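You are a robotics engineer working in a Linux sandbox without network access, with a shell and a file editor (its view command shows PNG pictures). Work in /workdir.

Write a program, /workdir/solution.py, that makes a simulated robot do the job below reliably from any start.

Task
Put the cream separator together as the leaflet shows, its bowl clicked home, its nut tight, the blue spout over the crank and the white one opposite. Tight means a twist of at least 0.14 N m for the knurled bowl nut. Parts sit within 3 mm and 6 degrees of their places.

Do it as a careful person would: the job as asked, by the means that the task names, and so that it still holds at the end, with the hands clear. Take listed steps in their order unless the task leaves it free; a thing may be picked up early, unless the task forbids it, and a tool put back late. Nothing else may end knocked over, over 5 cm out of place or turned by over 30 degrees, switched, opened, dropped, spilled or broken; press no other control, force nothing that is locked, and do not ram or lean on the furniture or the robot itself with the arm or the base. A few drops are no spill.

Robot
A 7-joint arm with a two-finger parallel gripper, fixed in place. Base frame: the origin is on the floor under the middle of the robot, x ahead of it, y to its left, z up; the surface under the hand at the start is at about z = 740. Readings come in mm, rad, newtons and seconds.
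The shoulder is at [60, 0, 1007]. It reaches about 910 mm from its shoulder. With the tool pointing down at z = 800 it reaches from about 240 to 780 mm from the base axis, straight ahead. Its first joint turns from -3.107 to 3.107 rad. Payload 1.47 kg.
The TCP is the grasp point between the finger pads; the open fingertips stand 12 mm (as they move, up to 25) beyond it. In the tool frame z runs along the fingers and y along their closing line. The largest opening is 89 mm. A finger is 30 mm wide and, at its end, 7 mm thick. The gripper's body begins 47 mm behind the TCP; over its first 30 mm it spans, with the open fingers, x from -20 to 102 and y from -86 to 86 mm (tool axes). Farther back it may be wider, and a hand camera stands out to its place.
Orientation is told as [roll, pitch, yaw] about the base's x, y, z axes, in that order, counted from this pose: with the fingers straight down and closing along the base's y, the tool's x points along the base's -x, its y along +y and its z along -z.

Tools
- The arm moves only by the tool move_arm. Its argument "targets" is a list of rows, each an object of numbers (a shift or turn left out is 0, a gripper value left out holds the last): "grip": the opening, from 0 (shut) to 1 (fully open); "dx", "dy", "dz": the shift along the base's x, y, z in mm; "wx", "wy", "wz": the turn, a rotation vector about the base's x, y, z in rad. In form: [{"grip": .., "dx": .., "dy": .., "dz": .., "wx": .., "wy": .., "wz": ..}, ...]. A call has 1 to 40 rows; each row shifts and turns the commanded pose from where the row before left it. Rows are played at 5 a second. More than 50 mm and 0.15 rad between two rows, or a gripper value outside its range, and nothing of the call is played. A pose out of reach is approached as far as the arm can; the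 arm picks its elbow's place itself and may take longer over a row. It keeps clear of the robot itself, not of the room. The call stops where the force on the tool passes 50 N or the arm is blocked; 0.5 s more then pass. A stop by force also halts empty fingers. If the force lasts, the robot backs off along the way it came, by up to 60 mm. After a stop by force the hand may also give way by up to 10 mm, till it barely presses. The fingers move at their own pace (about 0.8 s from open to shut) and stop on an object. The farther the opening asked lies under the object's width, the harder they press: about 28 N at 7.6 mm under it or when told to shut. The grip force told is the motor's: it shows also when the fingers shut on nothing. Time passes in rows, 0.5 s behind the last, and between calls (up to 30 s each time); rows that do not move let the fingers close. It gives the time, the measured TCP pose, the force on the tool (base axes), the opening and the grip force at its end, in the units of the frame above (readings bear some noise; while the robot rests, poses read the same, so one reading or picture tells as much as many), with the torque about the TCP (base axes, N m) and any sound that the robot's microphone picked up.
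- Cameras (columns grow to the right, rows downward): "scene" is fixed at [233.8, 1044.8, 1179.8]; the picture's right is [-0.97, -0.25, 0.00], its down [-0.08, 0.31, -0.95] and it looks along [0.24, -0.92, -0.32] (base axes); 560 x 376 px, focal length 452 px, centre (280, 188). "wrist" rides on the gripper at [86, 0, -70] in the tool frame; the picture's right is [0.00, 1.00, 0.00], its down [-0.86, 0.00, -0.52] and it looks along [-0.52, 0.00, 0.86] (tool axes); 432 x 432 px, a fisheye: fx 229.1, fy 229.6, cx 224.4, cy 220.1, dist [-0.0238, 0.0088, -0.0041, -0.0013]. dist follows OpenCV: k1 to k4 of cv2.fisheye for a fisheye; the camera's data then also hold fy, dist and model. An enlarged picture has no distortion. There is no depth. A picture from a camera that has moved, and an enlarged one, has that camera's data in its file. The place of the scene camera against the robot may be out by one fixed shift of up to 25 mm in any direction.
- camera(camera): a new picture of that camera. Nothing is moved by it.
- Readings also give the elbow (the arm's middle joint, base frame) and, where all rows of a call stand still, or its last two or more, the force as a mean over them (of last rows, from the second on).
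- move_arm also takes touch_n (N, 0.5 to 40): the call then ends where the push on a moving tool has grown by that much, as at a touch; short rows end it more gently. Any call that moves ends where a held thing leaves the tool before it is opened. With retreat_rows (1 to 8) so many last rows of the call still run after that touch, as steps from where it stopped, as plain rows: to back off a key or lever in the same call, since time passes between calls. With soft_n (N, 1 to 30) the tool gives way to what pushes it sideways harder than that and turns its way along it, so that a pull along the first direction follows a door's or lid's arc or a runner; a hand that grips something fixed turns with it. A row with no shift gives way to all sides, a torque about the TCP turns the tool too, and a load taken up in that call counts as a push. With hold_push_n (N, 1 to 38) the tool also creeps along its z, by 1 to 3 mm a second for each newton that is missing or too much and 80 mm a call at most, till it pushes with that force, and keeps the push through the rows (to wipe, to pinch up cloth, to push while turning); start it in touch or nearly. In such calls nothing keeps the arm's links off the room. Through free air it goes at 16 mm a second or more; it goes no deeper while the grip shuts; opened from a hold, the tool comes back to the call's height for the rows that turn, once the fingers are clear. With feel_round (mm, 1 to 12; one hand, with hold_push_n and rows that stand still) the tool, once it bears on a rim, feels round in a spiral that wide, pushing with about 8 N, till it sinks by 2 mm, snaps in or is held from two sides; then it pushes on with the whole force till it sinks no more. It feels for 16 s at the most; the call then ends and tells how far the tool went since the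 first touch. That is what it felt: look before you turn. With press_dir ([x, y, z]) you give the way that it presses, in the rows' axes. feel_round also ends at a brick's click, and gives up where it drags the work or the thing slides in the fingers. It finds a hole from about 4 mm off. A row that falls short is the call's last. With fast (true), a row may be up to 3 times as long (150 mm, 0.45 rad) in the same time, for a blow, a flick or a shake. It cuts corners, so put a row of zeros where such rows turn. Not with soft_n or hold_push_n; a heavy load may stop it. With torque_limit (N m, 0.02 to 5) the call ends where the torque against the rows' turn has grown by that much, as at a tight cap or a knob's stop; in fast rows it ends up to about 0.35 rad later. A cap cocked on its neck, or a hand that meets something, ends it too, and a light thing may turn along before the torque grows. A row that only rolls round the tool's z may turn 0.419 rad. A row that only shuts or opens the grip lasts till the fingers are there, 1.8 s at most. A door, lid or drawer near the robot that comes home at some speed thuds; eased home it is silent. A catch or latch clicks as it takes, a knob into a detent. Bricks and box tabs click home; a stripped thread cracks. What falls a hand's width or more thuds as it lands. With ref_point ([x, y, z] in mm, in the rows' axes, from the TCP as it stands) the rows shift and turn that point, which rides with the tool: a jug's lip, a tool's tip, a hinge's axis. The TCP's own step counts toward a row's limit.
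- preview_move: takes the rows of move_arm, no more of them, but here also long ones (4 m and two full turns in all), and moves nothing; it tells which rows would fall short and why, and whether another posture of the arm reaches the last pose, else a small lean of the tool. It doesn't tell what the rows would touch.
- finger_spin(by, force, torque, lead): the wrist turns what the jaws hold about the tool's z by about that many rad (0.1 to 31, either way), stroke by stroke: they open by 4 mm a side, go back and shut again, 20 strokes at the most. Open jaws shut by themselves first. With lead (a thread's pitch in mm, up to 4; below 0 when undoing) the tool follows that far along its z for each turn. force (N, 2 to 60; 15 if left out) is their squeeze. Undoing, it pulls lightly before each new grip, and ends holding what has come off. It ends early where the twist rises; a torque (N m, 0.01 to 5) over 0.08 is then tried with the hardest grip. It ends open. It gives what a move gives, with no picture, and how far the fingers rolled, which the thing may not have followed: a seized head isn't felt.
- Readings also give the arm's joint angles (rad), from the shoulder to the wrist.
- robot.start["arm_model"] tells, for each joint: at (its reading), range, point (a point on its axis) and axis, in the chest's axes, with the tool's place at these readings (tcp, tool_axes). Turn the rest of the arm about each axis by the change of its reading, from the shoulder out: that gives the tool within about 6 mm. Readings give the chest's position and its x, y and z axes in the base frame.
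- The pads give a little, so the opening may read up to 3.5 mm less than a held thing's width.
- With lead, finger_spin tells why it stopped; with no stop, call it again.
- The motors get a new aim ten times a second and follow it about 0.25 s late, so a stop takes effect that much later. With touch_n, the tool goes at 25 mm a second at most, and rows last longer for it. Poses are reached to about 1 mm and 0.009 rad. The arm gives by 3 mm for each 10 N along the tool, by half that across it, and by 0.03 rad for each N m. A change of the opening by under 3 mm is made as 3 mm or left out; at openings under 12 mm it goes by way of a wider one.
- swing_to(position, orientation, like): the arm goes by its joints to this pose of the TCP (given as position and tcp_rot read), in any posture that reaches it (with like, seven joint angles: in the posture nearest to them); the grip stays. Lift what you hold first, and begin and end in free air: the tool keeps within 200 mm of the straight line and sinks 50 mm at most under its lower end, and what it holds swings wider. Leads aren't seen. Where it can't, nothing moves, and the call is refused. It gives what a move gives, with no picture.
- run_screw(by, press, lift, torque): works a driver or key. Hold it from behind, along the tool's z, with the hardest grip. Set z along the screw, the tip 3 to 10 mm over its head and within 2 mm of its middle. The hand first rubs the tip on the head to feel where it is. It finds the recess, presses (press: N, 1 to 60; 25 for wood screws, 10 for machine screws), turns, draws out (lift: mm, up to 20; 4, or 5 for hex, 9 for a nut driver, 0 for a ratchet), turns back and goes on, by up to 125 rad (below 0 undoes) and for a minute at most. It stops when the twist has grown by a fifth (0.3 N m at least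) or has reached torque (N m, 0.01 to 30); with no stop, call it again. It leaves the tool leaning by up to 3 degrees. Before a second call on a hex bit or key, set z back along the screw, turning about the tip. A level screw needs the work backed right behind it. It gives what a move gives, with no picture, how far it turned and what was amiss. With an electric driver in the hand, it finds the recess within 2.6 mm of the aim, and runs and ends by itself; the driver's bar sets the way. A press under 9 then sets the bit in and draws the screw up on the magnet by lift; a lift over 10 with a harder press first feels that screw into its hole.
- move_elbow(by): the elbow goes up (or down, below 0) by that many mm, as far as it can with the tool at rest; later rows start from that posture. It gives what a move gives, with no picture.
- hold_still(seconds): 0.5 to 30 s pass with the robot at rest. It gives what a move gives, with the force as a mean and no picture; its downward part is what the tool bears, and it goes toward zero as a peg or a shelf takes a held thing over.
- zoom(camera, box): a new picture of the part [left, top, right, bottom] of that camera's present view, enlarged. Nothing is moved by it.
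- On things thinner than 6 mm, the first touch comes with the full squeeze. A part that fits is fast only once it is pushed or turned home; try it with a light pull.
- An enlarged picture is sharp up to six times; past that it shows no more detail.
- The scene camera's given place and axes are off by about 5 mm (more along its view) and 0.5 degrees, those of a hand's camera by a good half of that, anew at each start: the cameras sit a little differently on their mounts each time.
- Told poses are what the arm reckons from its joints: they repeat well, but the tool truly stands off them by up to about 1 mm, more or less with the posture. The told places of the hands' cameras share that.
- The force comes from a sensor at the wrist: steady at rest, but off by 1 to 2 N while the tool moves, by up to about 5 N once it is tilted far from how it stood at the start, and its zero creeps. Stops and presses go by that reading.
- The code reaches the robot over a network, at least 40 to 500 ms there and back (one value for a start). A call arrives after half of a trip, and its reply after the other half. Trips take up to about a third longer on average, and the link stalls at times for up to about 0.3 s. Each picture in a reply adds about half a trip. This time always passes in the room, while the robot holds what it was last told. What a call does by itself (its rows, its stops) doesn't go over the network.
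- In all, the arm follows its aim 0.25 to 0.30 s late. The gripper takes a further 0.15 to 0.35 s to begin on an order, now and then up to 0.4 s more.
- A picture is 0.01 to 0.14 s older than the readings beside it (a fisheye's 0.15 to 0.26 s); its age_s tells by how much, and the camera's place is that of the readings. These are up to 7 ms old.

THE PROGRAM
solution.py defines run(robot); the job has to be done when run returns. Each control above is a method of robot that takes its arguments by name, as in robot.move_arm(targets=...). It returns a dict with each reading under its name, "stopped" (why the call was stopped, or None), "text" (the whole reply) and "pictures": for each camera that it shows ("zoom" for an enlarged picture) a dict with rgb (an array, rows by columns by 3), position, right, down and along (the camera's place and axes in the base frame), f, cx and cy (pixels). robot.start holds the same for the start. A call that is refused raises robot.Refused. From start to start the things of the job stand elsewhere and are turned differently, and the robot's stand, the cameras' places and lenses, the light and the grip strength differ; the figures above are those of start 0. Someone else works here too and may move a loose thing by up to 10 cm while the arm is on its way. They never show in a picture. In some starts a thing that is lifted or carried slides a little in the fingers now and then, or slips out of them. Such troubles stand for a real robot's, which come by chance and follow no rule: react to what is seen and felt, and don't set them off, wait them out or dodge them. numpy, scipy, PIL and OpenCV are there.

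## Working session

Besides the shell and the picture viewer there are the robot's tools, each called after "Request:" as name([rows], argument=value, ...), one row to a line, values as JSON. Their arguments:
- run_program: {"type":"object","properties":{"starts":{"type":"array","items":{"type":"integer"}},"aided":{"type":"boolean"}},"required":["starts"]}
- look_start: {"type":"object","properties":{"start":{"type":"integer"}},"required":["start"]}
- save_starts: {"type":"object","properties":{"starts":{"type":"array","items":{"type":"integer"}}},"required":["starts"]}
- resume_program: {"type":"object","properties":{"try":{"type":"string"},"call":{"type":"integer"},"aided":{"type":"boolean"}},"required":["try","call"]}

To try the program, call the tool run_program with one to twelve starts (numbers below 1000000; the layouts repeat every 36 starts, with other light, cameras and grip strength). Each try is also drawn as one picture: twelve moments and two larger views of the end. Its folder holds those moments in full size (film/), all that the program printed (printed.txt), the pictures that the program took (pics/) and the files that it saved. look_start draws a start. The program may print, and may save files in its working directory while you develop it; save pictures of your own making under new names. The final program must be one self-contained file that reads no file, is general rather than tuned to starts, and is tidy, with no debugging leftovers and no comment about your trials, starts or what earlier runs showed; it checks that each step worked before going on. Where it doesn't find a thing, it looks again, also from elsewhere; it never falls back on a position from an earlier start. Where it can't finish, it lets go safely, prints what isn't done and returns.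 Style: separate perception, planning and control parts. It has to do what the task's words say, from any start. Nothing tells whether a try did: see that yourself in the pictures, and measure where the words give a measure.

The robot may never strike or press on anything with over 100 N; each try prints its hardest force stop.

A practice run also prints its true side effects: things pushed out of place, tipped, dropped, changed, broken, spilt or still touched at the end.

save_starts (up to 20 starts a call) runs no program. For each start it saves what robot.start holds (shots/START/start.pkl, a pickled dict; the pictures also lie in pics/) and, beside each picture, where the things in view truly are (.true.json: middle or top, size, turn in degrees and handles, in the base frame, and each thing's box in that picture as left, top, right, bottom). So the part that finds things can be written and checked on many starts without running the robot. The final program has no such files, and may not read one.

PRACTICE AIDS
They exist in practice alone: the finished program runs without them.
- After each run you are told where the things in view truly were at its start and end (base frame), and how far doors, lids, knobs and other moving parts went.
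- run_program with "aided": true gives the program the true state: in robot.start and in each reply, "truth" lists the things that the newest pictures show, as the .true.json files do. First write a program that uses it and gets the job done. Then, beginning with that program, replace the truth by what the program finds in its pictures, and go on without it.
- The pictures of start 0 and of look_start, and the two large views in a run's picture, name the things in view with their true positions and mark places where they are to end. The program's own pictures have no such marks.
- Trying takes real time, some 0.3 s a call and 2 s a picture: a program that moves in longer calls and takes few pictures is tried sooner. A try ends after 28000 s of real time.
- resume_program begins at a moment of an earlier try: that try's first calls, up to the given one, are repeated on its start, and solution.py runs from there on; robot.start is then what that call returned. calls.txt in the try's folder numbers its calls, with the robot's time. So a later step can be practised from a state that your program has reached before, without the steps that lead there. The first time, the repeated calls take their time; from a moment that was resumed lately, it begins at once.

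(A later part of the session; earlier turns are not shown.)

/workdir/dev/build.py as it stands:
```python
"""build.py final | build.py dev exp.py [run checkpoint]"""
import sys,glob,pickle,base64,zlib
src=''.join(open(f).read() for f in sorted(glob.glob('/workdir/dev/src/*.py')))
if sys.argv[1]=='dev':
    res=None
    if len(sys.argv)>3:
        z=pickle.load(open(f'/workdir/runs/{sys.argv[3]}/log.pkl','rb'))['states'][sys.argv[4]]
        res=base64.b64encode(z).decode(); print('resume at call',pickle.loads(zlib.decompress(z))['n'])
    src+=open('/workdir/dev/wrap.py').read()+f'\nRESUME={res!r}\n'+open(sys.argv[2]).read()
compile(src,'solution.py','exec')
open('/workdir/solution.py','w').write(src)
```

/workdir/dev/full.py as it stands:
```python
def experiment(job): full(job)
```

```bash
cd /workdir; cat dev/src/60_control.py dev/src/70_handling.py; cat dev/wrap.py; cat dev/stress.py
```

```text
# ======================================================================== control: the arm and its camera

class Trouble(Exception):
    """A step that cannot be done."""


class Lost(Exception):
    """A part is not at the place where it was believed to be, or has left the fingers there."""

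    def __init__(self, place):
        super().__init__("a part has gone astray")
        self.place = place


class Arm:
    """Moves the tool and keeps track of where it is told to be (aim) and where it is (pose)."""

    OPENING = 88.8

    def __init__(self, robot):
        self.robot, self.model = robot, ArmModel(robot.start)
        self.read(robot.start)
        self.aim, self.aimed_gap = self.pose, self.gap

    def read(self, reply):
        self.pose = Pose(reply["position"], Rotation.from_euler("xyz", reply["tcp_rot"]).as_matrix() @ TOOL_DOWN)
        self.gap, self.force = reply["finger_gap"], np.array(reply["ft_force"], float)
        self.reply, self.settled = reply, False
        return reply

    def swing(self, goal):
        """Goes to a pose through free air, by the joints or else straight; tells whether it got there."""
        joints = self.model.solve(goal)
        if joints is None:
            raise Trouble("a pose is out of reach")
        angles = Rotation.from_matrix(goal.R @ TOOL_DOWN).as_euler("xyz")
        try:
            self.read(self.robot.swing_to(position=goal.p.tolist(), orientation=angles.tolist(), like=joints.tolist()))
            self.aim = goal
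        except self.robot.Refused:
            self.move(goal)
        arrived = np.linalg.norm(self.pose.p - goal.p) < 8
        self.aim = self.aim if arrived else self.pose
        return arrived

    def move(self, goal, step=40.0, gap=None, rest=0, **options):
        """Goes straight to a pose, in rows of this length; tells whether it got there without a stop."""
        shift, rotation = goal.p - self.aim.p, turn_vector(goal.R @ self.aim.R.T)
        count = int(np.clip(math.ceil(max(np.linalg.norm(shift) / step, np.linalg.norm(rotation) / 0.12)), 1, 40 - rest))
        row = dict(zip(("dx", "dy", "dz", "wx", "wy", "wz"), (np.r_[shift, rotation] / count).tolist()))
        if gap is not None:
            row["grip"], self.aimed_gap = float(np.clip(gap / self.OPENING, 0, 1)), gap
        reply = self.read(self.robot.move_arm(targets=[row] * count + [{"dz": 0.0}] * rest, **options))
        if not reply["stopped"]:
            self.aim = goal
        elif "row's line" in reply["stopped"]:
            share = np.clip((self.pose.p - self.aim.p) @ shift / max(shift @ shift, 1e-9), 0, 1)
            self.aim = Pose(self.aim.p + share * shift, turn(share * rotation) @ self.aim.R)
        else:
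            self.aim = self.pose
        return not reply["stopped"]

    def shift(self, by, **options):
        return self.move(self.aim.shifted(by), **options)

    def set_gap(self, gap):
        self.move(self.aim, gap=gap, rest=1)

    def is_empty(self):
        """Whether the fingers have shut on nothing, or what they held has just left them."""
        return self.gap < self.aimed_gap + 1.5 or "left the tool" in (self.reply.get("stopped") or "")

    def spin(self, by, torque):
        """Screws the nut on (or off, below 0); tells whether the twist rose to the torque."""
        reply = self.read(self.robot.finger_spin(by=by, force=15, torque=torque, lead=math.copysign(THREAD_PITCH, by)))
        self.aim = self.pose
        return "torque asked for" in (reply["stopped"] or "")


class Eye:
    """Takes enlarged pictures with the wrist camera."""

    def __init__(self, robot, arm):
        self.robot, self.arm, self.rig = robot, arm, Rig()
        self.lens = robot.start["pictures"]["wrist"]
        self.size = np.array(np.shape(self.lens["rgb"])[1::-1])

    def zoom(self, middle, half):
        if not self.arm.settled:
            time.sleep(0.3)
            self.arm.settled = True
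        middle = np.clip(middle, half, self.size - half)
        box = [int(round(v)) for v in (*(middle - half), *(middle + half))]
        data = self.robot.zoom(camera="wrist", box=box)["pictures"]["zoom"]
        return Picture(data, self.rig, self.arm.pose, self.arm.gap)

    def look_ahead(self):
        """A wide picture of what lies before the fingers."""
        return self.zoom(np.array([self.lens["cx"], self.lens["cy"] - 25]), np.array([110, 110]))

    def look_at(self, points, margin):
        """A picture that shows these points and so many mm round them, as far as they lie before the camera."""
        lens, local = self.lens, (self.arm.pose @ MOUNT).inverse().apply(points)
        angle = np.arctan2(np.linalg.norm(local[:, :2], axis=1), local[:, 2])[:, None]
        bent = angle * (1 + sum(k * angle ** (2 * n + 2) for n, k in enumerate(lens["dist"])))
        spots = bent * unit(local[:, :2]) * [lens["f"], lens["fy"]]
        border = lens["f"] * margin / np.linalg.norm(local.mean(0))
        low, high = np.maximum(spots.min(0) - border, [-160, -160]), np.minimum(spots.max(0) + border, [160, 75])
        return self.zoom([lens["cx"], lens["cy"]] + (low + high) / 2, np.maximum((high - low) / 2, 36))


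# ======================================================================== control: handling one part

NUDGES = [np.zeros(3)] + [1.1 * level(k * 2.4) for k in range(6)]


class Handler:
    """Finds, takes, carries and sets down single parts. What it holds is kept in the tool's frame."""

    def __init__(self, arm, eye, scene):
        self.arm, self.eye, self.scene, self.model = arm, eye, scene, arm.model
        self.held, self.grasp, self.tried = None, None, []

    # ---- going about

    def check_hold(self):
        if self.held and self.arm.is_empty():
            self.held = None
            raise Lost(self.arm.pose.p)

    def move(self, goal, **options):
        arrived = self.arm.move(goal, **options)
        self.check_hold()
        return arrived

    def shift(self, by, **options):
        return self.move(self.arm.aim.shifted(by), **options)

    def load(self, gap):
        """Points over the hand and what it holds."""
        points = hand_points(gap)
        return np.vstack([points, self.held.pose.apply(model_of(self.held.kind).skin())]) if self.held else points

    def travel(self, goal, gap=None):
        """Goes up, swings over and comes down to a pose."""
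        arm, load = self.arm, self.load(max(self.arm.gap, gap or 0))
        route = plan_route(self.model, arm.aim, goal, load, self.scene.top() + 35, self.scene.obstacles())
        if route is None:
            raise Trouble("the arm finds no way to a place")
        for k, pose in enumerate(route + [goal]):
            arrived = arm.swing(pose) if k == 2 else np.linalg.norm(pose.p - arm.aim.p) < 0.5 or arm.move(pose)
            self.check_hold()
            if not arrived:
                raise Trouble("the arm was stopped on its way")
            if k == 2 and gap is not None and abs(gap - arm.gap) > 1.5:
                arm.set_gap(gap)

    # ---- looking

    def picture_of(self, thing, margin):
        return self.eye.look_at(thing.pose.apply(model_of(thing.kind).skin()), margin)

    def look_for(self, kind, place=None):
        """Looks for the parts that are missing: from over a place first, then over the whole table, twice."""
        scene, pictures = self.scene, []
        for views in ([] if place is None else [views_of(self.model, place)]) + [SECOND_OVERVIEW, OVERVIEW]:
            for view in views:
                self.travel(view_pose(self.model, view, scene.top() + 75), Arm.OPENING)
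                pictures.append(self.eye.look_ahead())
            scene.update(pictures, astray=True)
            if scene.is_sure_of(kind):
                break
        if not scene.next_of(kind):
            raise Trouble(f"the {kind} is not to be seen")

    def find(self, kind):
        if not self.scene.next_of(kind):
            self.look_for(kind)
        return self.scene.next_of(kind)

    def see(self, thing):
        """Looks at a loose part from where the hand is and notes where it lies."""
        picture = self.picture_of(thing, 14)
        seen = locate(thing, [picture])
        self.scene.forget(thing)
        if not is_clear(seen):
            self.scene.mistakes.append(thing)
            raise Lost(thing.pose.p)
        self.scene.loose.append(seen)
        return seen, picture

    def see_on_machine(self, kind, seat):
        """Looks for a part on the machine from where the hand is and, unless it is home, from two more sides."""
        pictures = [self.picture_of(Thing(kind, seat), 15)]
        seen = locate_on_machine(kind, seat, pictures)
        if not (is_clear(seen) and is_home(seen, seat)):
            height = max(self.scene.top(), seat.p[2] + SHAPES[kind].height) + 75
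            outward = self.model.outward(seat.p)
            facing = wrap(bearing(seat.R[:, 0]) - outward) * (kind in MARKED)
            for heading in outward + np.clip([facing - 1, facing + 1], -2.7, 2.7):
                self.travel(Pose([*seat.p[:2], height], tool_axes(heading)), Arm.OPENING)
                pictures.append(self.eye.look_at(seat.apply(SHAPES[kind].skin()), 25 + 45 * (kind in MARKED)))
            seen = locate_on_machine(kind, seat, pictures[1:])
        return seen if is_clear(seen) and seen.pose.p[2] > seat.p[2] - 2 else None

    def see_held(self):
        """Notes how the part lies in the fingers; gives its pose in the base frame."""
        picture = self.picture_of(self.held._replace(pose=self.arm.pose @ self.held.pose), 12)
        seen = locate_held(self.held, picture)
        if not is_clear(seen):
            raise Lost(self.put_aside())
        self.held = seen
        return picture.tool @ seen.pose

    # ---- taking

    def go_over(self, thing, grasps, obstacles, usable=lambda grasp, held: True):
        """Chooses a grasp and goes over the thing with it."""
        self.grasp = plan_grasp(self.model, thing, grasps, obstacles, self.tried, usable)
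        if self.grasp is None:
            raise Trouble(f"the hand cannot get at the {thing.kind}")
        self.travel(self.grasp.hover(thing), self.grasp.opening)

    def hover_over(self, thing, grasps, usable=lambda grasp, held: True):
        """Goes over a loose part; gives it as seen from there, and the picture."""
        self.go_over(thing, grasps, self.scene.obstacles(but=thing), usable)
        return self.see(thing)

    def reach_round(self, thing):
        """Comes down by touch till the open fingers stand round the thing; gives it as seen from there."""
        goal, hover = self.grasp.pose(thing), self.grasp.hover(thing)
        self.tried.append(goal)
        if self.move(self.grasp.hover(thing, 12)):
            self.move(goal, step=5, touch_n=4)
        try:
            seen, _ = self.see(thing)
            if np.linalg.norm(self.arm.pose.p - goal.p) > 2.5 or apart(middle_of(seen), middle_of(thing)) > 2:
                raise Lost(thing.pose.p)
        except Lost:
            self.move(hover)
            raise
        return seen

    def shut_on(self, thing):
        """Shuts the fingers on a part. For one that lies flat they are pressed down, and shut just enough to hold it."""
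        arm, width, flat = self.arm, self.grasp.grip.width, isinstance(self.grasp, FlatGrasp)
        if flat:
            arm.shift(-UP * 6, step=2, touch_n=2)
            arm.shift(-UP * 6, step=2)
        arm.set_gap(width - 5 if flat else 0)
        if flat:
            arm.shift(UP * 6, step=3)
        self.scene.forget(thing)
        if abs(arm.gap - width) > 4 or arm.is_empty():
            arm.set_gap(self.grasp.opening)
            self.move(self.grasp.hover(thing))
            raise Lost(thing.pose.p)
        self.held = Thing(thing.kind, arm.pose.inverse() @ thing.pose)

    def pick_up(self, thing):
        """Takes a part and lifts it. One that has not fallen over is taken so that it can be mounted."""
        seat = self.scene.seat(thing.kind)

        def usable(grasp, held):
            return isinstance(grasp, FallenGrasp) or mounted_pose(self.model, held, seat)

        for _ in range(2):
            believed, (thing, _) = thing, self.hover_over(thing, grasps_for(self.model, thing), usable)
            if believed.pose.axis @ thing.pose.axis > 0.995 and abs(floor_under(believed) - floor_under(thing)) < 4:
                break
        self.shut_on(self.reach_round(thing))
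        if not self.shift(UP * 25, step=5, touch_n=15):
            raise Trouble(f"the {thing.kind} is stuck")
        on_machine = apart(thing.pose.p, seat.p) < 60
        self.shift(UP * max(35, on_machine * (self.scene.top() - 10 - thing.pose.p[2])))
        self.see_held()

    # ---- setting down

    def foot(self):
        return (self.arm.pose @ self.held.pose).p[2]

    def sink_to(self, height, step, touch=3):
        """Lowers the part till its foot is at a height or it touches."""
        return self.shift(UP * (height - (self.arm.aim @ self.held.pose).p[2]), step=step, touch_n=touch)

    def line_up(self, target, tolerance):
        """Brings the part to a pose by sight."""
        for _ in range(3):
            pose = self.see_held()
            R = target.R if self.held.kind in MARKED else turn_onto(pose.axis, target.axis) @ pose.R
            if apart(pose.p, target.p) < tolerance and np.linalg.norm(turn_vector(R @ pose.R.T)) < 0.03 * tolerance:
                break
            self.move(Pose(target.p, R) @ pose.inverse() @ self.arm.aim)

    def bring_over(self, target, height):
        """Carries the part over the machine and down to where its foot is at this height over its target."""
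        def at(z):
            return Pose([*target.p[:2], z], target.R)

        clear = max(self.scene.top() + 15, height)
        self.travel(at(clear) @ self.held.pose.inverse())
        if clear > height + 10:
            self.line_up(at(clear), 1.2)
        if clear > height:
            self.sink_to(height, 5)
        self.line_up(at(height), 0.45)

    def target_on(self, seat):
        """The held part's pose on its seat. A part that is held badly for that is put aside, to be taken anew."""
        target = mounted_pose(self.model, self.held, seat)
        if target is None or not self.grasp.serves_to_mount(self.held.kind):
            raise Lost(self.put_aside())
        return target

    def lower_onto(self, seat):
        """Lowers the part onto its seat. Where it catches on the way, it is lifted and tried a little aside."""
        target, ready = self.target_on(seat), TABLE_Z + SEATS[self.held.kind].entry + 7
        self.bring_over(target, ready)
        for nudge in NUDGES:
            under = self.foot() - self.arm.pose.apply(hand_points(self.arm.gap))[:, 2].min()
            stop = seat.p[2] + max(-2.5, under - 0.5)
            if ready < stop + 20 or self.sink_to(stop + 12, 4):
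                self.sink_to(stop, 2)
            if self.foot() < max(stop, seat.p[2]) + 2.5:
                return
            self.shift(UP * (ready - self.foot()), step=10)
            self.line_up(Pose([*(target.p + nudge)[:2], ready], target.R), 0.45)
        raise Lost(self.put_aside())

    def release(self):
        """Eases off any push on the part, opens the fingers a little and draws them off it."""
        if self.arm.force[2] > 1.2:
            self.shift(UP * min(0.5 * self.arm.force[2] + 0.5, 3), step=2)
        grip, part = self.grasp.grip, self.arm.pose @ self.held.pose
        rise = SHAPES[self.held.kind].height - grip.tips + 50
        self.held = None
        self.arm.set_gap(grip.width + 0.7 * grip.spare)
        self.shift(way_out(self.arm.pose, part) * rise)

    def put_aside(self):
        """Sets the held part down where it can be taken anew, and gives that place:
        the ring against its stand, any other part on a free spot of the table."""
        held, scene, obstacles = self.held, self.scene, self.scene.obstacles()
        self.shift(UP * max(5.0, min(scene.top() + 15 - self.foot(), 120)), step=5, touch_n=12)
        choices = [poses_on_stand(self.model, held, scene.stand)] if held.kind == "ring" and scene.stand else []
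        spots = plan_free_spots(self.model, scene.ground, SHAPES[held.kind].radius + 10, obstacles)
        for poses in choices + [poses_on_spot(self.model, held, spot) for spot in spots]:
            target = plan_set_down(self.model, held, self.arm.gap, poses, obstacles)
            if target:
                self.travel(target.shifted(UP * 25) @ held.pose.inverse())
                self.shift(-UP * 32, step=3, touch_n=3)
                self.release()
                return target.p
        raise Trouble(f"there is no room to set the {held.kind} down")


# ---------------------------------------------------------------- dev wrapper
import pickle, base64, zlib, traceback
np.set_printoptions(precision=2, suppress=True, linewidth=200)
LOG = []
TRACE = []
_print = print
def print(*a):
    TRACE.append(' '.join(str(v) for v in a))
TAG = ['']
FAULT = dict(job=None, left=None, plan=lambda kind: None)
_shut_on = Handler.shut_on
def _shut(self, thing):
    _shut_on(self, thing); FAULT['left'] = FAULT['plan'](thing.kind) if apart(thing.pose.p, self.scene.machine.p) > 30 else None
Handler.shut_on = _shut
class Traced:
    def __init__(s, robot, n0=0):
        s._r = robot; s.start = robot.start; s.Refused = robot.Refused; s.n = n0
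    def __getattr__(s, name):
        f = getattr(s._r, name)
        def call(**kw):
            s.n += 1
            fire = False
            if name == 'move_arm' and FAULT['job'] and FAULT['job'].hand and FAULT['job'].hand.held and FAULT['left'] is not None:
                rows = kw['targets']
                for k, row in enumerate(rows):
                    FAULT['left'] -= np.linalg.norm([row.get(c, 0) for c in ('dx', 'dy', 'dz')])
                    if FAULT['left'] < 0:
                        g = (FAULT['job'].arm.gap + 9) / 88.8
                        kw = dict(targets=rows[:k] + [dict(r_, grip=g) for r_ in rows[k:k + 2]] + [dict(dz=0.0)] * 2); fire = True; FAULT['left'] = None
                        break
            r = f(**kw)
            if fire:
                s.n += 1; r = dict(f(targets=[dict(grip=0.0), dict(dz=0.0)]), stopped='the held thing left the tool')
                print('! INJECTED', FAULT['job'].hand.held.kind, r['position'])
            if name in ('zoom', 'camera'):
                return r
            if 'position' in r:
                o = {k: (np.round(v, 2).tolist() if not isinstance(v, bool) else v) for k, v in kw.items() if k not in ('targets', 'like', 'position', 'orientation')}
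                if 'targets' in kw:
                    d = np.sum([[t.get(k, 0) for k in ('dx', 'dy', 'dz')] for t in kw['targets']], 0); o['d'] = np.round(d, 1).tolist()
                    if 'grip' in kw['targets'][0]: o['g'] = round(kw['targets'][0]['grip'] * 88.8, 1)
                extra = [l for l in r['text'].split('\n') if not any(l.startswith(k) for k in ('time', 'position', 'tcp_rot', 'ft_force', 'torque:', 'finger_gap', 'grasp_force', 'joint', 'elbow', 'chest'))]
                if 'leant' in r['text']: print('! LEANT call', s.n)
                print(' #%d' % s.n, name[:5], o, 't%.0f' % r['time'], r['position'], 'F', r['ft_force'], 'T', r['torque'], 'gap', r['finger_gap'], r['grasp_force'], ' | '.join(extra).replace("the force on the tool changed by as much as was asked; the commanded pose now lies on the row's line, as far along as the tool got", 'TOUCH')[:400])
            return r
        return call
_zoom = Eye.zoom
def _logged(self, middle, half):
    p = _zoom(self, middle, half)
    LOG.append(dict(n=self.robot.n, tag=TAG[0], jpg=cv2.imencode('.jpg', p.rgb, [cv2.IMWRITE_JPEG_QUALITY, 97, cv2.IMWRITE_JPEG_SAMPLING_FACTOR, cv2.IMWRITE_JPEG_SAMPLING_FACTOR_444])[1], f=p.f, centre=p.centre, told=(p.told.p, p.told.R), tool=(self.arm.pose.p, self.arm.pose.R), gap=p.gap))
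    p.entry = LOG[-1]
    print(' #%d picture %d' % (self.robot.n, len(LOG) - 1))
    return p
Eye.zoom = _logged
def desc(p): return '%s tilt %.1f yaw %.1f' % (p.p, math.degrees(p.tilt), math.degrees(bearing(p.R[:, 0])))
def _note(pics, kind, pose, share, was):
    for p in pics:
        if hasattr(p, 'entry'): p.entry['items'] = [(('M' if kind in MARKED else 'S', kind), pose.p, pose.R, share, was.p, was.R)]
_locate, _lheld, _lmach, _lring, _rib, _survey, _plan_grasp, _calibrate = locate, locate_held, locate_on_machine, locate_tipped_ring, rib_bearing, survey, plan_grasp, calibrate
def locate(thing, pictures):
    r = _locate(thing, pictures); _note(pictures, r.kind, r.pose, r.score, thing.pose)
    print('SEE', r.kind, desc(r.pose), 'moved', r.pose.p - thing.pose.p, 'share %.2f' % r.score); return r
def locate_tipped_ring(thing, pictures):
    r = _lring(thing, pictures); _note(pictures, r.kind, r.pose, r.score, thing.pose)
    print('TIPPED', desc(r.pose), 'moved', r.pose.p - thing.pose.p, 'share %.2f' % r.score); return r
def locate_held(held, picture):
    r = _lheld(held, picture); _note([picture], r.kind, picture.tool @ r.pose, r.score, picture.tool @ held.pose)
    d, w = r.pose.p - held.pose.p, turn_vector(r.pose.R @ held.pose.R.T) * 57.3
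    print('! SLID' if (np.linalg.norm(d) > 2.5 or np.linalg.norm(w) > 3) else 'HELD', r.kind, 'd', d, 'w', w, 'share %.2f' % r.score, 'world', desc(picture.tool @ r.pose)); return r
def locate_on_machine(kind, seat, pictures):
    r = _lmach(kind, seat, pictures); _note(pictures, kind, r.pose, r.score, seat)
    print('ON' if is_home(r, seat) and is_clear(r) else '! OFF', kind, desc(seat.inverse() @ r.pose), 'share %.2f' % r.score); return r
def rib_bearing(ring, picture):
    r = _rib(ring, picture); print('RIB %.0f' % math.degrees(r)); return r
def survey(pictures, ground, wanted, *a):
    r = _survey(pictures, ground, wanted, *a)
    print('SURVEY', dict(wanted), '->', '; '.join('%s %s t%.0f %.2f' % (t.kind, np.round(t.pose.p - [0, 0, 740]).astype(int), math.degrees(t.pose.tilt), t.score) for t in r)); return r
def plan_grasp(model, thing, *a):
    r = _plan_grasp(model, thing, *a); print('GRASP', thing.kind, r and '%s heading %.2f (out %.2f) tip %.2f side %d' % (type(r).__name__, r.heading, model.outward(thing.pose.p), r.tip, r.side)); return r
def calibrate(rig, *a):
    r = _calibrate(rig, *a); print('CALIBRATED', r[0].p, '%.2f' % r[1], rig.seat.p, turn_vector(rig.seat.R) * 1000); return r
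_recover = Job.recover
def _rec(self, kind, seat, lost):
    print('! LOST', kind, lost.place, [f.name for f in traceback.extract_tb(lost.__traceback__)][1:], 'call', self.arm.robot.n); return _recover(self, kind, seat, lost)
Job.recover = _rec
def full(job, stop=None):
    if job.scene is None:
        job.get_ready(); checkpoint(job, 'ready')
        if job.scene.missing(): print('! missing', dict(job.scene.missing()))
    for k, kind in list(enumerate(ORDER))[len(job.scene.mounted):stop]:
        TAG[0] = kind; print('=====', k, kind); job.mount(kind); checkpoint(job, str(k))
    if stop is None: job.stand_clear()
    print('! done')
def freeze(o):
    if isinstance(o, Pose): return ('Pose', o.p, o.R)
    if isinstance(o, Thing): return ('Thing', [freeze(v) for v in o])
    if isinstance(o, (Block, Ground, Rig, Scene)): return ('Obj', type(o).__name__, {k: freeze(v) for k, v in o.__dict__.items() if k != 'places'})
    if o is STAND: return ('STAND',)
    if isinstance(o, list): return ('list', [freeze(v) for v in o])
    if isinstance(o, tuple): return ('tuple', [freeze(v) for v in o])
    return ('raw', o)
def thaw(t):
    if t[0] == 'Pose': return Pose(t[1], t[2])
    if t[0] == 'Thing': return Thing(*[thaw(v) for v in t[1]])
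    if t[0] == 'Obj':
        o = object.__new__(globals()[t[1]]); o.__dict__.update({k: thaw(v) for k, v in t[2].items()})
        if t[1] == 'Scene':
            o.__dict__.setdefault('mistakes', []); o.ground.__dict__.setdefault('edge', o.machine.p[0] - 250)
            if 'pegs' not in o.__dict__:
                board, at = o.ground.rack = o.rack
                o.pegs = [Pose([*v.pose.p[:2], TABLE_Z]) for v in o.loose if v.kind in ('disc', 'top disc', 'plug') and abs(v.pose.p[2] - TABLE_Z - REST_HEIGHT[v.kind]) < 3]
                o.stand = o.stand and o.stand[1]
        if t[1] == 'Ground':
            o.__dict__.setdefault('inland', np.full((500, 290), 99, np.float32)); o.__dict__.setdefault('rack', None)
            x, y = np.meshgrid(*(o.CORNER[k] + o.STEP * np.arange(n) for k, n in enumerate((290, 500)))); o.places = np.dstack([x, y, np.full(x.shape, TABLE_Z)])
        return o
    if t[0] == 'STAND': return STAND
    if t[0] == 'list': return [thaw(v) for v in t[1]]
    if t[0] == 'tuple': return tuple(thaw(v) for v in t[1])
    return t[1]
STATES = {}
def checkpoint(job, name):
    job.arm.read(job.arm.robot.hold_still(seconds=0.5))
    st = {k: freeze(v) for k, v in job.__dict__.items() if k not in ('arm', 'eye', 'model', 'hand')}
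    STATES[name] = zlib.compress(pickle.dumps(dict(job=st, rig=freeze(job.eye.rig), aim=freeze(job.arm.aim), n=job.arm.robot.n, start0=START0)))
    print('== checkpoint', name, 'call', job.arm.robot.n)
def make_job(robot):
    global START0
    if RESUME is None:
        w = robot.start['pictures']['wrist']
        START0 = {'arm_model': robot.start['arm_model'], 'chest position': robot.start['chest position'], 'pictures': {'wrist': {**{k: w[k] for k in ('f', 'fy', 'cx', 'cy', 'dist')}, 'rgb': np.zeros((432, 432, 3), np.uint8)}}}
        return Job(Traced(robot))
    st = pickle.loads(zlib.decompress(base64.b64decode(RESUME))); START0 = st['start0']
    t = Traced(robot, st['n']); t.start = {**robot.start, **START0}
    job = Job(t)
    job.__dict__.update({k: thaw(v) for k, v in st['job'].items()}); job.eye.rig = thaw(st['rig']); job.arm.aim = thaw(st['aim'])
    job.hand = Handler(job.arm, job.eye, job.scene)
    return job
def run(robot):
    job = FAULT['job'] = make_job(robot)
    try:
        experiment(job)
    except Exception:
        print(traceback.format_exc()); print('! FAILED', TAG[0], traceback.format_exc().strip().split('\n')[-1], 'call', job.arm.robot.n)
    open('trace.txt', 'w').write('\n'.join(TRACE) + '\n')
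    _print('\n'.join(l[:200] for l in TRACE if l.startswith('!')))
    pickle.dump(dict(log=LOG, states=STATES, rig=freeze(job.eye.rig)), open('log.pkl', 'wb'))
def experiment(job):
    rng = np.random.default_rng(int(job.arm.pose.p[0] * 10) + 1)
    FAULT['plan'] = lambda kind: rng.uniform(15, 330) if rng.random() < 0.4 else None
    full(job)
```

```bash
cd /workdir; python3 dev/build.py dev dev/full.py; cp -r dev/src /tmp/src_bak_056
```

```text
(no output)
```

Request:
run_program(starts=[12,13,14,15,16,0])

```text
start 12: the program ran to its end; ended at 1062 s after 584 calls; force stops 0; side effects: none; picture: runs/056_start12/film.png
truly, at the start (base frame, mm): bowl ring middle [394.0, 124.0, 753.0], turned -85.0 degrees; disc carrier middle [772.0, 236.0, 762.0], turned -56.0 degrees; separator disc middle [571.0, 407.0, 771.0], turned -95.0 degrees; separator disc middle [565.0, 337.0, 771.0], turned -95.0 degrees; separator disc middle [560.0, 267.0, 771.0], turned -95.0 degrees; separator disc middle [554.0, 197.0, 771.0], turned -95.0 degrees; separator disc middle [654.0, 400.0, 771.0], turned -95.0 degrees; separator disc middle [649.0, 330.0, 771.0], turned -95.0 degrees; separator disc middle [643.0, 260.0, 771.0], turned -95.0 degrees; top disc middle [638.0, 191.0, 777.0], turned -95.0 degrees; bowl hood middle [426.0, 420.0, 768.0], turned -172.0 degrees; skim milk spout middle [516.0, -263.0, 764.0], turned 18.0 degrees; cream spout middle [554.0, -535.0, 756.0], turned 123.0 degrees; float chamber middle [720.0, -179.0, 763.0], turned -128.0 degrees; milk float middle [733.0, 15.0, 750.0], turned -18.0 degrees; milk tank middle [785.0, -490.0, 784.0], turned -30.0 degrees
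truly, at the end (base frame, mm): skim milk spout middle [581.0, -15.0, 892.0], turned -91.0 degrees; cream spout middle [580.0, -85.0, 922.0], turned -89.0 degrees; float chamber middle [580.0, -50.0, 955.0], turned -90.0 degrees; milk tank middle [581.0, -50.0, 1015.0], turned 21.0 degrees; tap plug middle [581.0, -50.0, 1035.0], turned -20.0 degrees
! SLID white spout d [-1.89 -2.16  0.18] w [ 0.23  0.04 -0.  ] share 0.78 world [ 551.67 -252.74  798.85] tilt 0.4 yaw -162.5
! SLID tank d [-4.75 -2.27 -6.68] w [ 2.12  0.52 -0.19] share 0.86 world [ 780.72 -484.67  802.42] tilt 1.8 yaw 1.4
! OFF plug [-3.92  0.99  1.45] tilt 1.4 yaw 0.0 share 0.85
! done

start 13: the program ran to its end; ended at 956 s after 556 calls; force stops 0; side effects: none; picture: runs/056_start13/film.png
truly, at the start (base frame, mm): bowl ring middle [324.0, 192.0, 753.0], turned -102.0 degrees; disc carrier middle [565.0, -123.0, 768.0], turned -144.0 degrees; separator disc middle [438.0, 381.0, 771.0], turned -78.0 degrees; separator disc middle [452.0, 313.0, 771.0], turned -78.0 degrees; separator disc middle [466.0, 244.0, 771.0], turned -78.0 degrees; separator disc middle [480.0, 175.0, 771.0], turned -78.0 degrees; separator disc middle [521.0, 398.0, 771.0], turned -78.0 degrees; separator disc middle [535.0, 329.0, 771.0], turned -78.0 degrees; separator disc middle [549.0, 261.0, 771.0], turned -78.0 degrees; top disc middle [563.0, 192.0, 777.0], turned -78.0 degrees; bowl hood middle [316.0, 344.0, 768.0], turned 127.0 degrees; skim milk spout middle [378.0, -230.0, 764.0], turned -41.0 degrees; cream spout middle [390.0, -482.0, 756.0], turned -8.0 degrees; float chamber middle [614.0, -326.0, 763.0], turned -102.0 degrees; milk float middle [745.0, 197.0, 750.0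], turned 113.0 degrees; milk tank middle [624.0, -535.0, 784.0], turned -52.0 degrees
truly, at the end (base frame, mm): skim milk spout middle [480.0, -15.0, 892.0], turned -90.0 degrees; cream spout middle [479.0, -84.0, 922.0], turned -92.0 degrees; float chamber middle [481.0, -50.0, 955.0], turned -79.0 degrees; milk tank middle [481.0, -50.0, 1015.0], turned 28.0 degrees; tap plug middle [480.0, -50.0, 1035.0], turned -99.0 degrees; separator crank middle [480.0, -142.0, 774.0], turned to 0.0 degrees (shut 0.0, open 360.0)
truly, parts that move: separator crank turns from 0 (shut) to 360 (open) degrees: 0 at the start, 0 to 0 on the way, 0 at the end
! SLID ring d [-1.12 -1.82 -1.15] w [ 3.21  1.33 -0.54] share 0.91 world [309.8  196.7  811.51] tilt 13.6 yaw 1.7
! done

start 14: the program ran to its end; ended at 1074 s after 601 calls; force stops 0; side effects: none; picture: runs/056_start14/film.png
truly, at the start (base frame, mm): bowl ring middle [432.0, 305.0, 753.0], turned -109.0 degrees; disc carrier middle [510.0, -49.0, 762.0], turned 16.0 degrees; separator disc middle [593.0, 498.0, 771.0], turned -100.0 degrees; separator disc middle [580.0, 430.0, 771.0], turned -100.0 degrees; separator disc middle [567.0, 361.0, 771.0], turned -100.0 degrees; separator disc middle [555.0, 292.0, 771.0], turned -100.0 degrees; separator disc middle [675.0, 483.0, 771.0], turned -100.0 degrees; separator disc middle [663.0, 414.0, 771.0], turned -100.0 degrees; separator disc middle [650.0, 345.0, 771.0], turned -100.0 degrees; top disc middle [637.0, 277.0, 777.0], turned -100.0 degrees; bowl hood middle [403.0, 511.0, 768.0], turned 31.0 degrees; skim milk spout middle [469.0, -187.0, 764.0], turned 178.0 degrees; cream spout middle [507.0, -426.0, 756.0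], turned 101.0 degrees; float chamber middle [712.0, -157.0, 763.0], turned 81.0 degrees; milk float middle [724.0, 66.0, 750.0], turned 143.0 degrees; milk tank middle [699.0, -376.0, 784.0], turned 175.0 degrees
truly, at the end (base frame, mm): skim milk spout middle [581.0, 83.0, 892.0], turned -91.0 degrees; cream spout middle [580.0, 15.0, 922.0], turned -91.0 degrees; float chamber middle [580.0, 50.0, 955.0], turned 129.0 degrees; milk tank middle [580.0, 49.0, 1015.0], turned -121.0 degrees; tap plug middle [580.0, 49.0, 1035.0], turned -38.0 degrees; separator crank middle [580.0, -42.0, 774.0], turned to 0.0 degrees (shut 0.0, open 360.0)
truly, parts that move: separator crank turns from 0 (shut) to 360 (open) degrees: 0 at the start, 0 to 0 on the way, 0 at the end
! SLID ring d [-1.3  -1.1  -1.02] w [ 3.29  0.78 -0.3 ] share 0.92 world [415.11 311.88 812.13] tilt 13.5 yaw 0.9
! OFF plug [-3.75 -0.19 -2.34] tilt 3.0 yaw -0.0 share 0.91
! done

start 15: the program ran to its end; ended at 1109 s after 645 calls; force stops 0; side effects: none; picture: runs/056_start15/film.png
truly, at the start (base frame, mm): bowl ring middle [450.0, 207.0, 753.0], turned -84.0 degrees; disc carrier middle [456.0, 306.0, 762.0], turned -9.0 degrees; separator disc middle [629.0, 358.0, 771.0], turned -91.0 degrees; separator disc middle [628.0, 288.0, 771.0], turned -91.0 degrees; separator disc middle [627.0, 218.0, 771.0], turned -91.0 degrees; separator disc middle [626.0, 148.0, 771.0], turned -91.0 degrees; separator disc middle [713.0, 357.0, 771.0], turned -91.0 degrees; separator disc middle [712.0, 287.0, 771.0], turned -91.0 degrees; separator disc middle [711.0, 217.0, 771.0], turned -91.0 degrees; top disc middle [710.0, 147.0, 777.0], turned -91.0 degrees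; bowl hood middle [529.0, 446.0, 768.0], turned -11.0 degrees; skim milk spout middle [540.0, -234.0, 764.0], turned -135.0 degrees; cream spout middle [511.0, -485.0, 756.0], turned -55.0 degrees; float chamber middle [761.0, -171.0, 763.0], turned 97.0 degrees; milk float middle [823.0, 255.0, 750.0], turned 43.0 degrees; milk tank middle [790.0, -474.0, 784.0], turned 82.0 degrees
truly, at the end (base frame, mm): skim milk spout middle [630.0, -15.0, 892.0], turned -89.0 degrees; cream spout middle [631.0, -85.0, 922.0], turned -90.0 degrees; float chamber middle [630.0, -50.0, 955.0], turned 134.0 degrees; milk tank middle [630.0, -50.0, 1015.0], turned 157.0 degrees; tap plug middle [631.0, -50.0, 1035.0], turned -36.0 degrees
! SLID white spout d [-0.72  2.17 -1.35] w [-0.18 -0.52 -0.  ] share 0.77 world [ 514.59 -260.81  801.33] tilt 0.2 yaw 41.6
! OFF white spout [-0.38  0.65 -0.18] tilt 0.1 yaw 3.0 share 0.82
! OFF white spout [-0.07  0.71  0.7 ] tilt 0.2 yaw 3.0 share 0.88
! OFF white spout [1.06 0.01 0.66] tilt 0.7 yaw 5.0 share 0.83
! SLID tank d [-4.44 -0.66 -3.44] w [ 1.85 -0.33 -0.17] share 0.94 world [ 787.6  -467.6   800.15] tilt 1.8 yaw 1.0
! done

start 16: the program ran to its end; ended at 1054 s after 618 calls; force stops 0; side effects: none; picture: runs/056_start16/film.png
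truly, at the start (base frame, mm): bowl ring middle [422.0, 234.0, 753.0], turned -93.0 degrees; disc carrier middle [365.0, 415.0, 762.0], turned 40.0 degrees; separator disc middle [534.0, 473.0, 771.0], turned -91.0 degrees; separator disc middle [533.0, 403.0, 771.0], turned -91.0 degrees; separator disc middle [532.0, 333.0, 771.0], turned -91.0 degrees; separator disc middle [531.0, 263.0, 771.0], turned -91.0 degrees; separator disc middle [618.0, 471.0, 771.0], turned -91.0 degrees; separator disc middle [617.0, 401.0, 771.0], turned -91.0 degrees; separator disc middle [616.0, 331.0, 771.0], turned -91.0 degrees; top disc middle [615.0, 261.0, 777.0], turned -91.0 degrees; bowl hood middle [425.0, 612.0, 768.0], turned 123.0 degrees; skim milk spout middle [476.0, -171.0, 764.0], turned -26.0 degrees; cream spout middle [470.0, -456.0, 756.0], turned -26.0 degrees; float chamber middle [717.0, -174.0, 763.0], turned 20.0 degrees; milk float middle [748.0, 35.0, 750.0], turned -152.0 degrees; milk tank middle [709.0, -434.0, 784.0], turned -151.0 degrees
truly, at the end (base frame, mm): skim milk spout middle [582.0, 84.0, 892.0], turned -91.0 degrees; cream spout middle [579.0, 15.0, 922.0], turned -91.0 degrees; float chamber middle [580.0, 50.0, 955.0], turned 69.0 degrees; milk tank middle [580.0, 49.0, 1015.0], turned -68.0 degrees; tap plug middle [580.0, 50.0, 1035.0], turned -27.0 degrees; separator crank middle [580.0, -42.0, 774.0], turned to 0.0 degrees (shut 0.0, open 360.0)
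truly, parts that move: separator crank turns from 0 (shut) to 360 (open) degrees: 0 at the start, 0 to 0 on the way, 0 at the end
! OFF ring [-0.37  0.27  2.47] tilt 3.6 yaw 0.0 share 0.84
! OFF ring [-1.13  0.32  2.42] tilt 3.7 yaw 0.0 share 0.74
! LOST blue spout [ 438.74 -440.69  740.  ] ['set_on', 'pick_up', 'reach_round', 'see'] call 477
! OFF plug [-4.85 -0.06 -2.74] tilt 3.7 yaw -0.0 share 0.91
! done

start 0: the program ran to its end; ended at 1261 s after 608 calls; force stops 0; side effects: none; picture: runs/056_start0/film.png
truly, at the start (base frame, mm): bowl ring middle [382.0, 241.0, 753.0], turned -85.0 degrees; disc carrier middle [695.0, 445.0, 762.0], turned 166.0 degrees; separator disc middle [489.0, 449.0, 771.0], turned -92.0 degrees; separator disc middle [487.0, 379.0, 771.0], turned -92.0 degrees; separator disc middle [484.0, 309.0, 771.0], turned -92.0 degrees; separator disc middle [481.0, 239.0, 771.0], turned -92.0 degrees; separator disc middle [573.0, 446.0, 771.0], turned -92.0 degrees; separator disc middle [570.0, 376.0, 771.0], turned -92.0 degrees; separator disc middle [568.0, 306.0, 771.0], turned -92.0 degrees; top disc middle [565.0, 236.0, 777.0], turned -92.0 degrees; bowl hood middle [363.0, 513.0, 768.0], turned -34.0 degrees; skim milk spout middle [480.0, -233.0, 764.0], turned 102.0 degrees; cream spout middle [425.0, -469.0, 756.0], turned 175.0 degrees; float chamber middle [663.0, -139.0, 763.0], turned -8.0 degrees; milk float middle [378.0, 12.0, 750.0], turned 79.0 degrees; milk tank middle [714.0, -445.0, 784.0], turned 153.0 degrees
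truly, at the end (base frame, mm): skim milk spout middle [529.0, 34.0, 892.0], turned -89.0 degrees; cream spout middle [530.0, -35.0, 922.0], turned -91.0 degrees; float chamber middle [530.0, 0.0, 955.0], turned 33.0 degrees; milk tank middle [530.0, 0.0, 1015.0], turned -115.0 degrees; tap plug middle [530.0, 0.0, 1035.0], turned -139.0 degrees
! LOST carrier [694.64 445.86 740.  ] ['set_on', 'pick_up', 'reach_round', 'see'] call 121
! OFF blue spout [ 0.04 -0.1   0.04] tilt 0.0 yaw -5.0 share 0.83
! OFF blue spout [ 0.24  0.13 -0.46] tilt 0.6 yaw -1.0 share 0.00
! LOST blue spout [530.07   0.55 906.  ] ['note_on_machine'] call 497
! done
```

```bash
cd /workdir; cat dev/tr.sh; dev/tr.sh 056_start12 '19 plug' 230; echo; dev/tr.sh 056_start16 '19 plug' 230
```

```text
#!/bin/bash
# tr.sh run section [width]: compact trace of a section (regex on the ===== line)
cat /workdir/runs/$1*/trace.txt | awk -v pat="$2" 'BEGIN{on=(pat=="start")} /^=====/{on=($0 ~ pat)} on' | sed -e "s/ mean force: \[[^]]*\]//" -e "s/ T \[[^]]*\]//" -e "s/'//g" -e 's/move_ //' -e 's/ tilt 0.0 yaw 0.0//' -e 's/stopped in row [0-9]*: //' | awk '/picture [0-9]+$/{printf "p%s ",$3; next}{print}' | sed -e "s/|\? *stops so far.*//" | cut -c1-${3:-200}
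```

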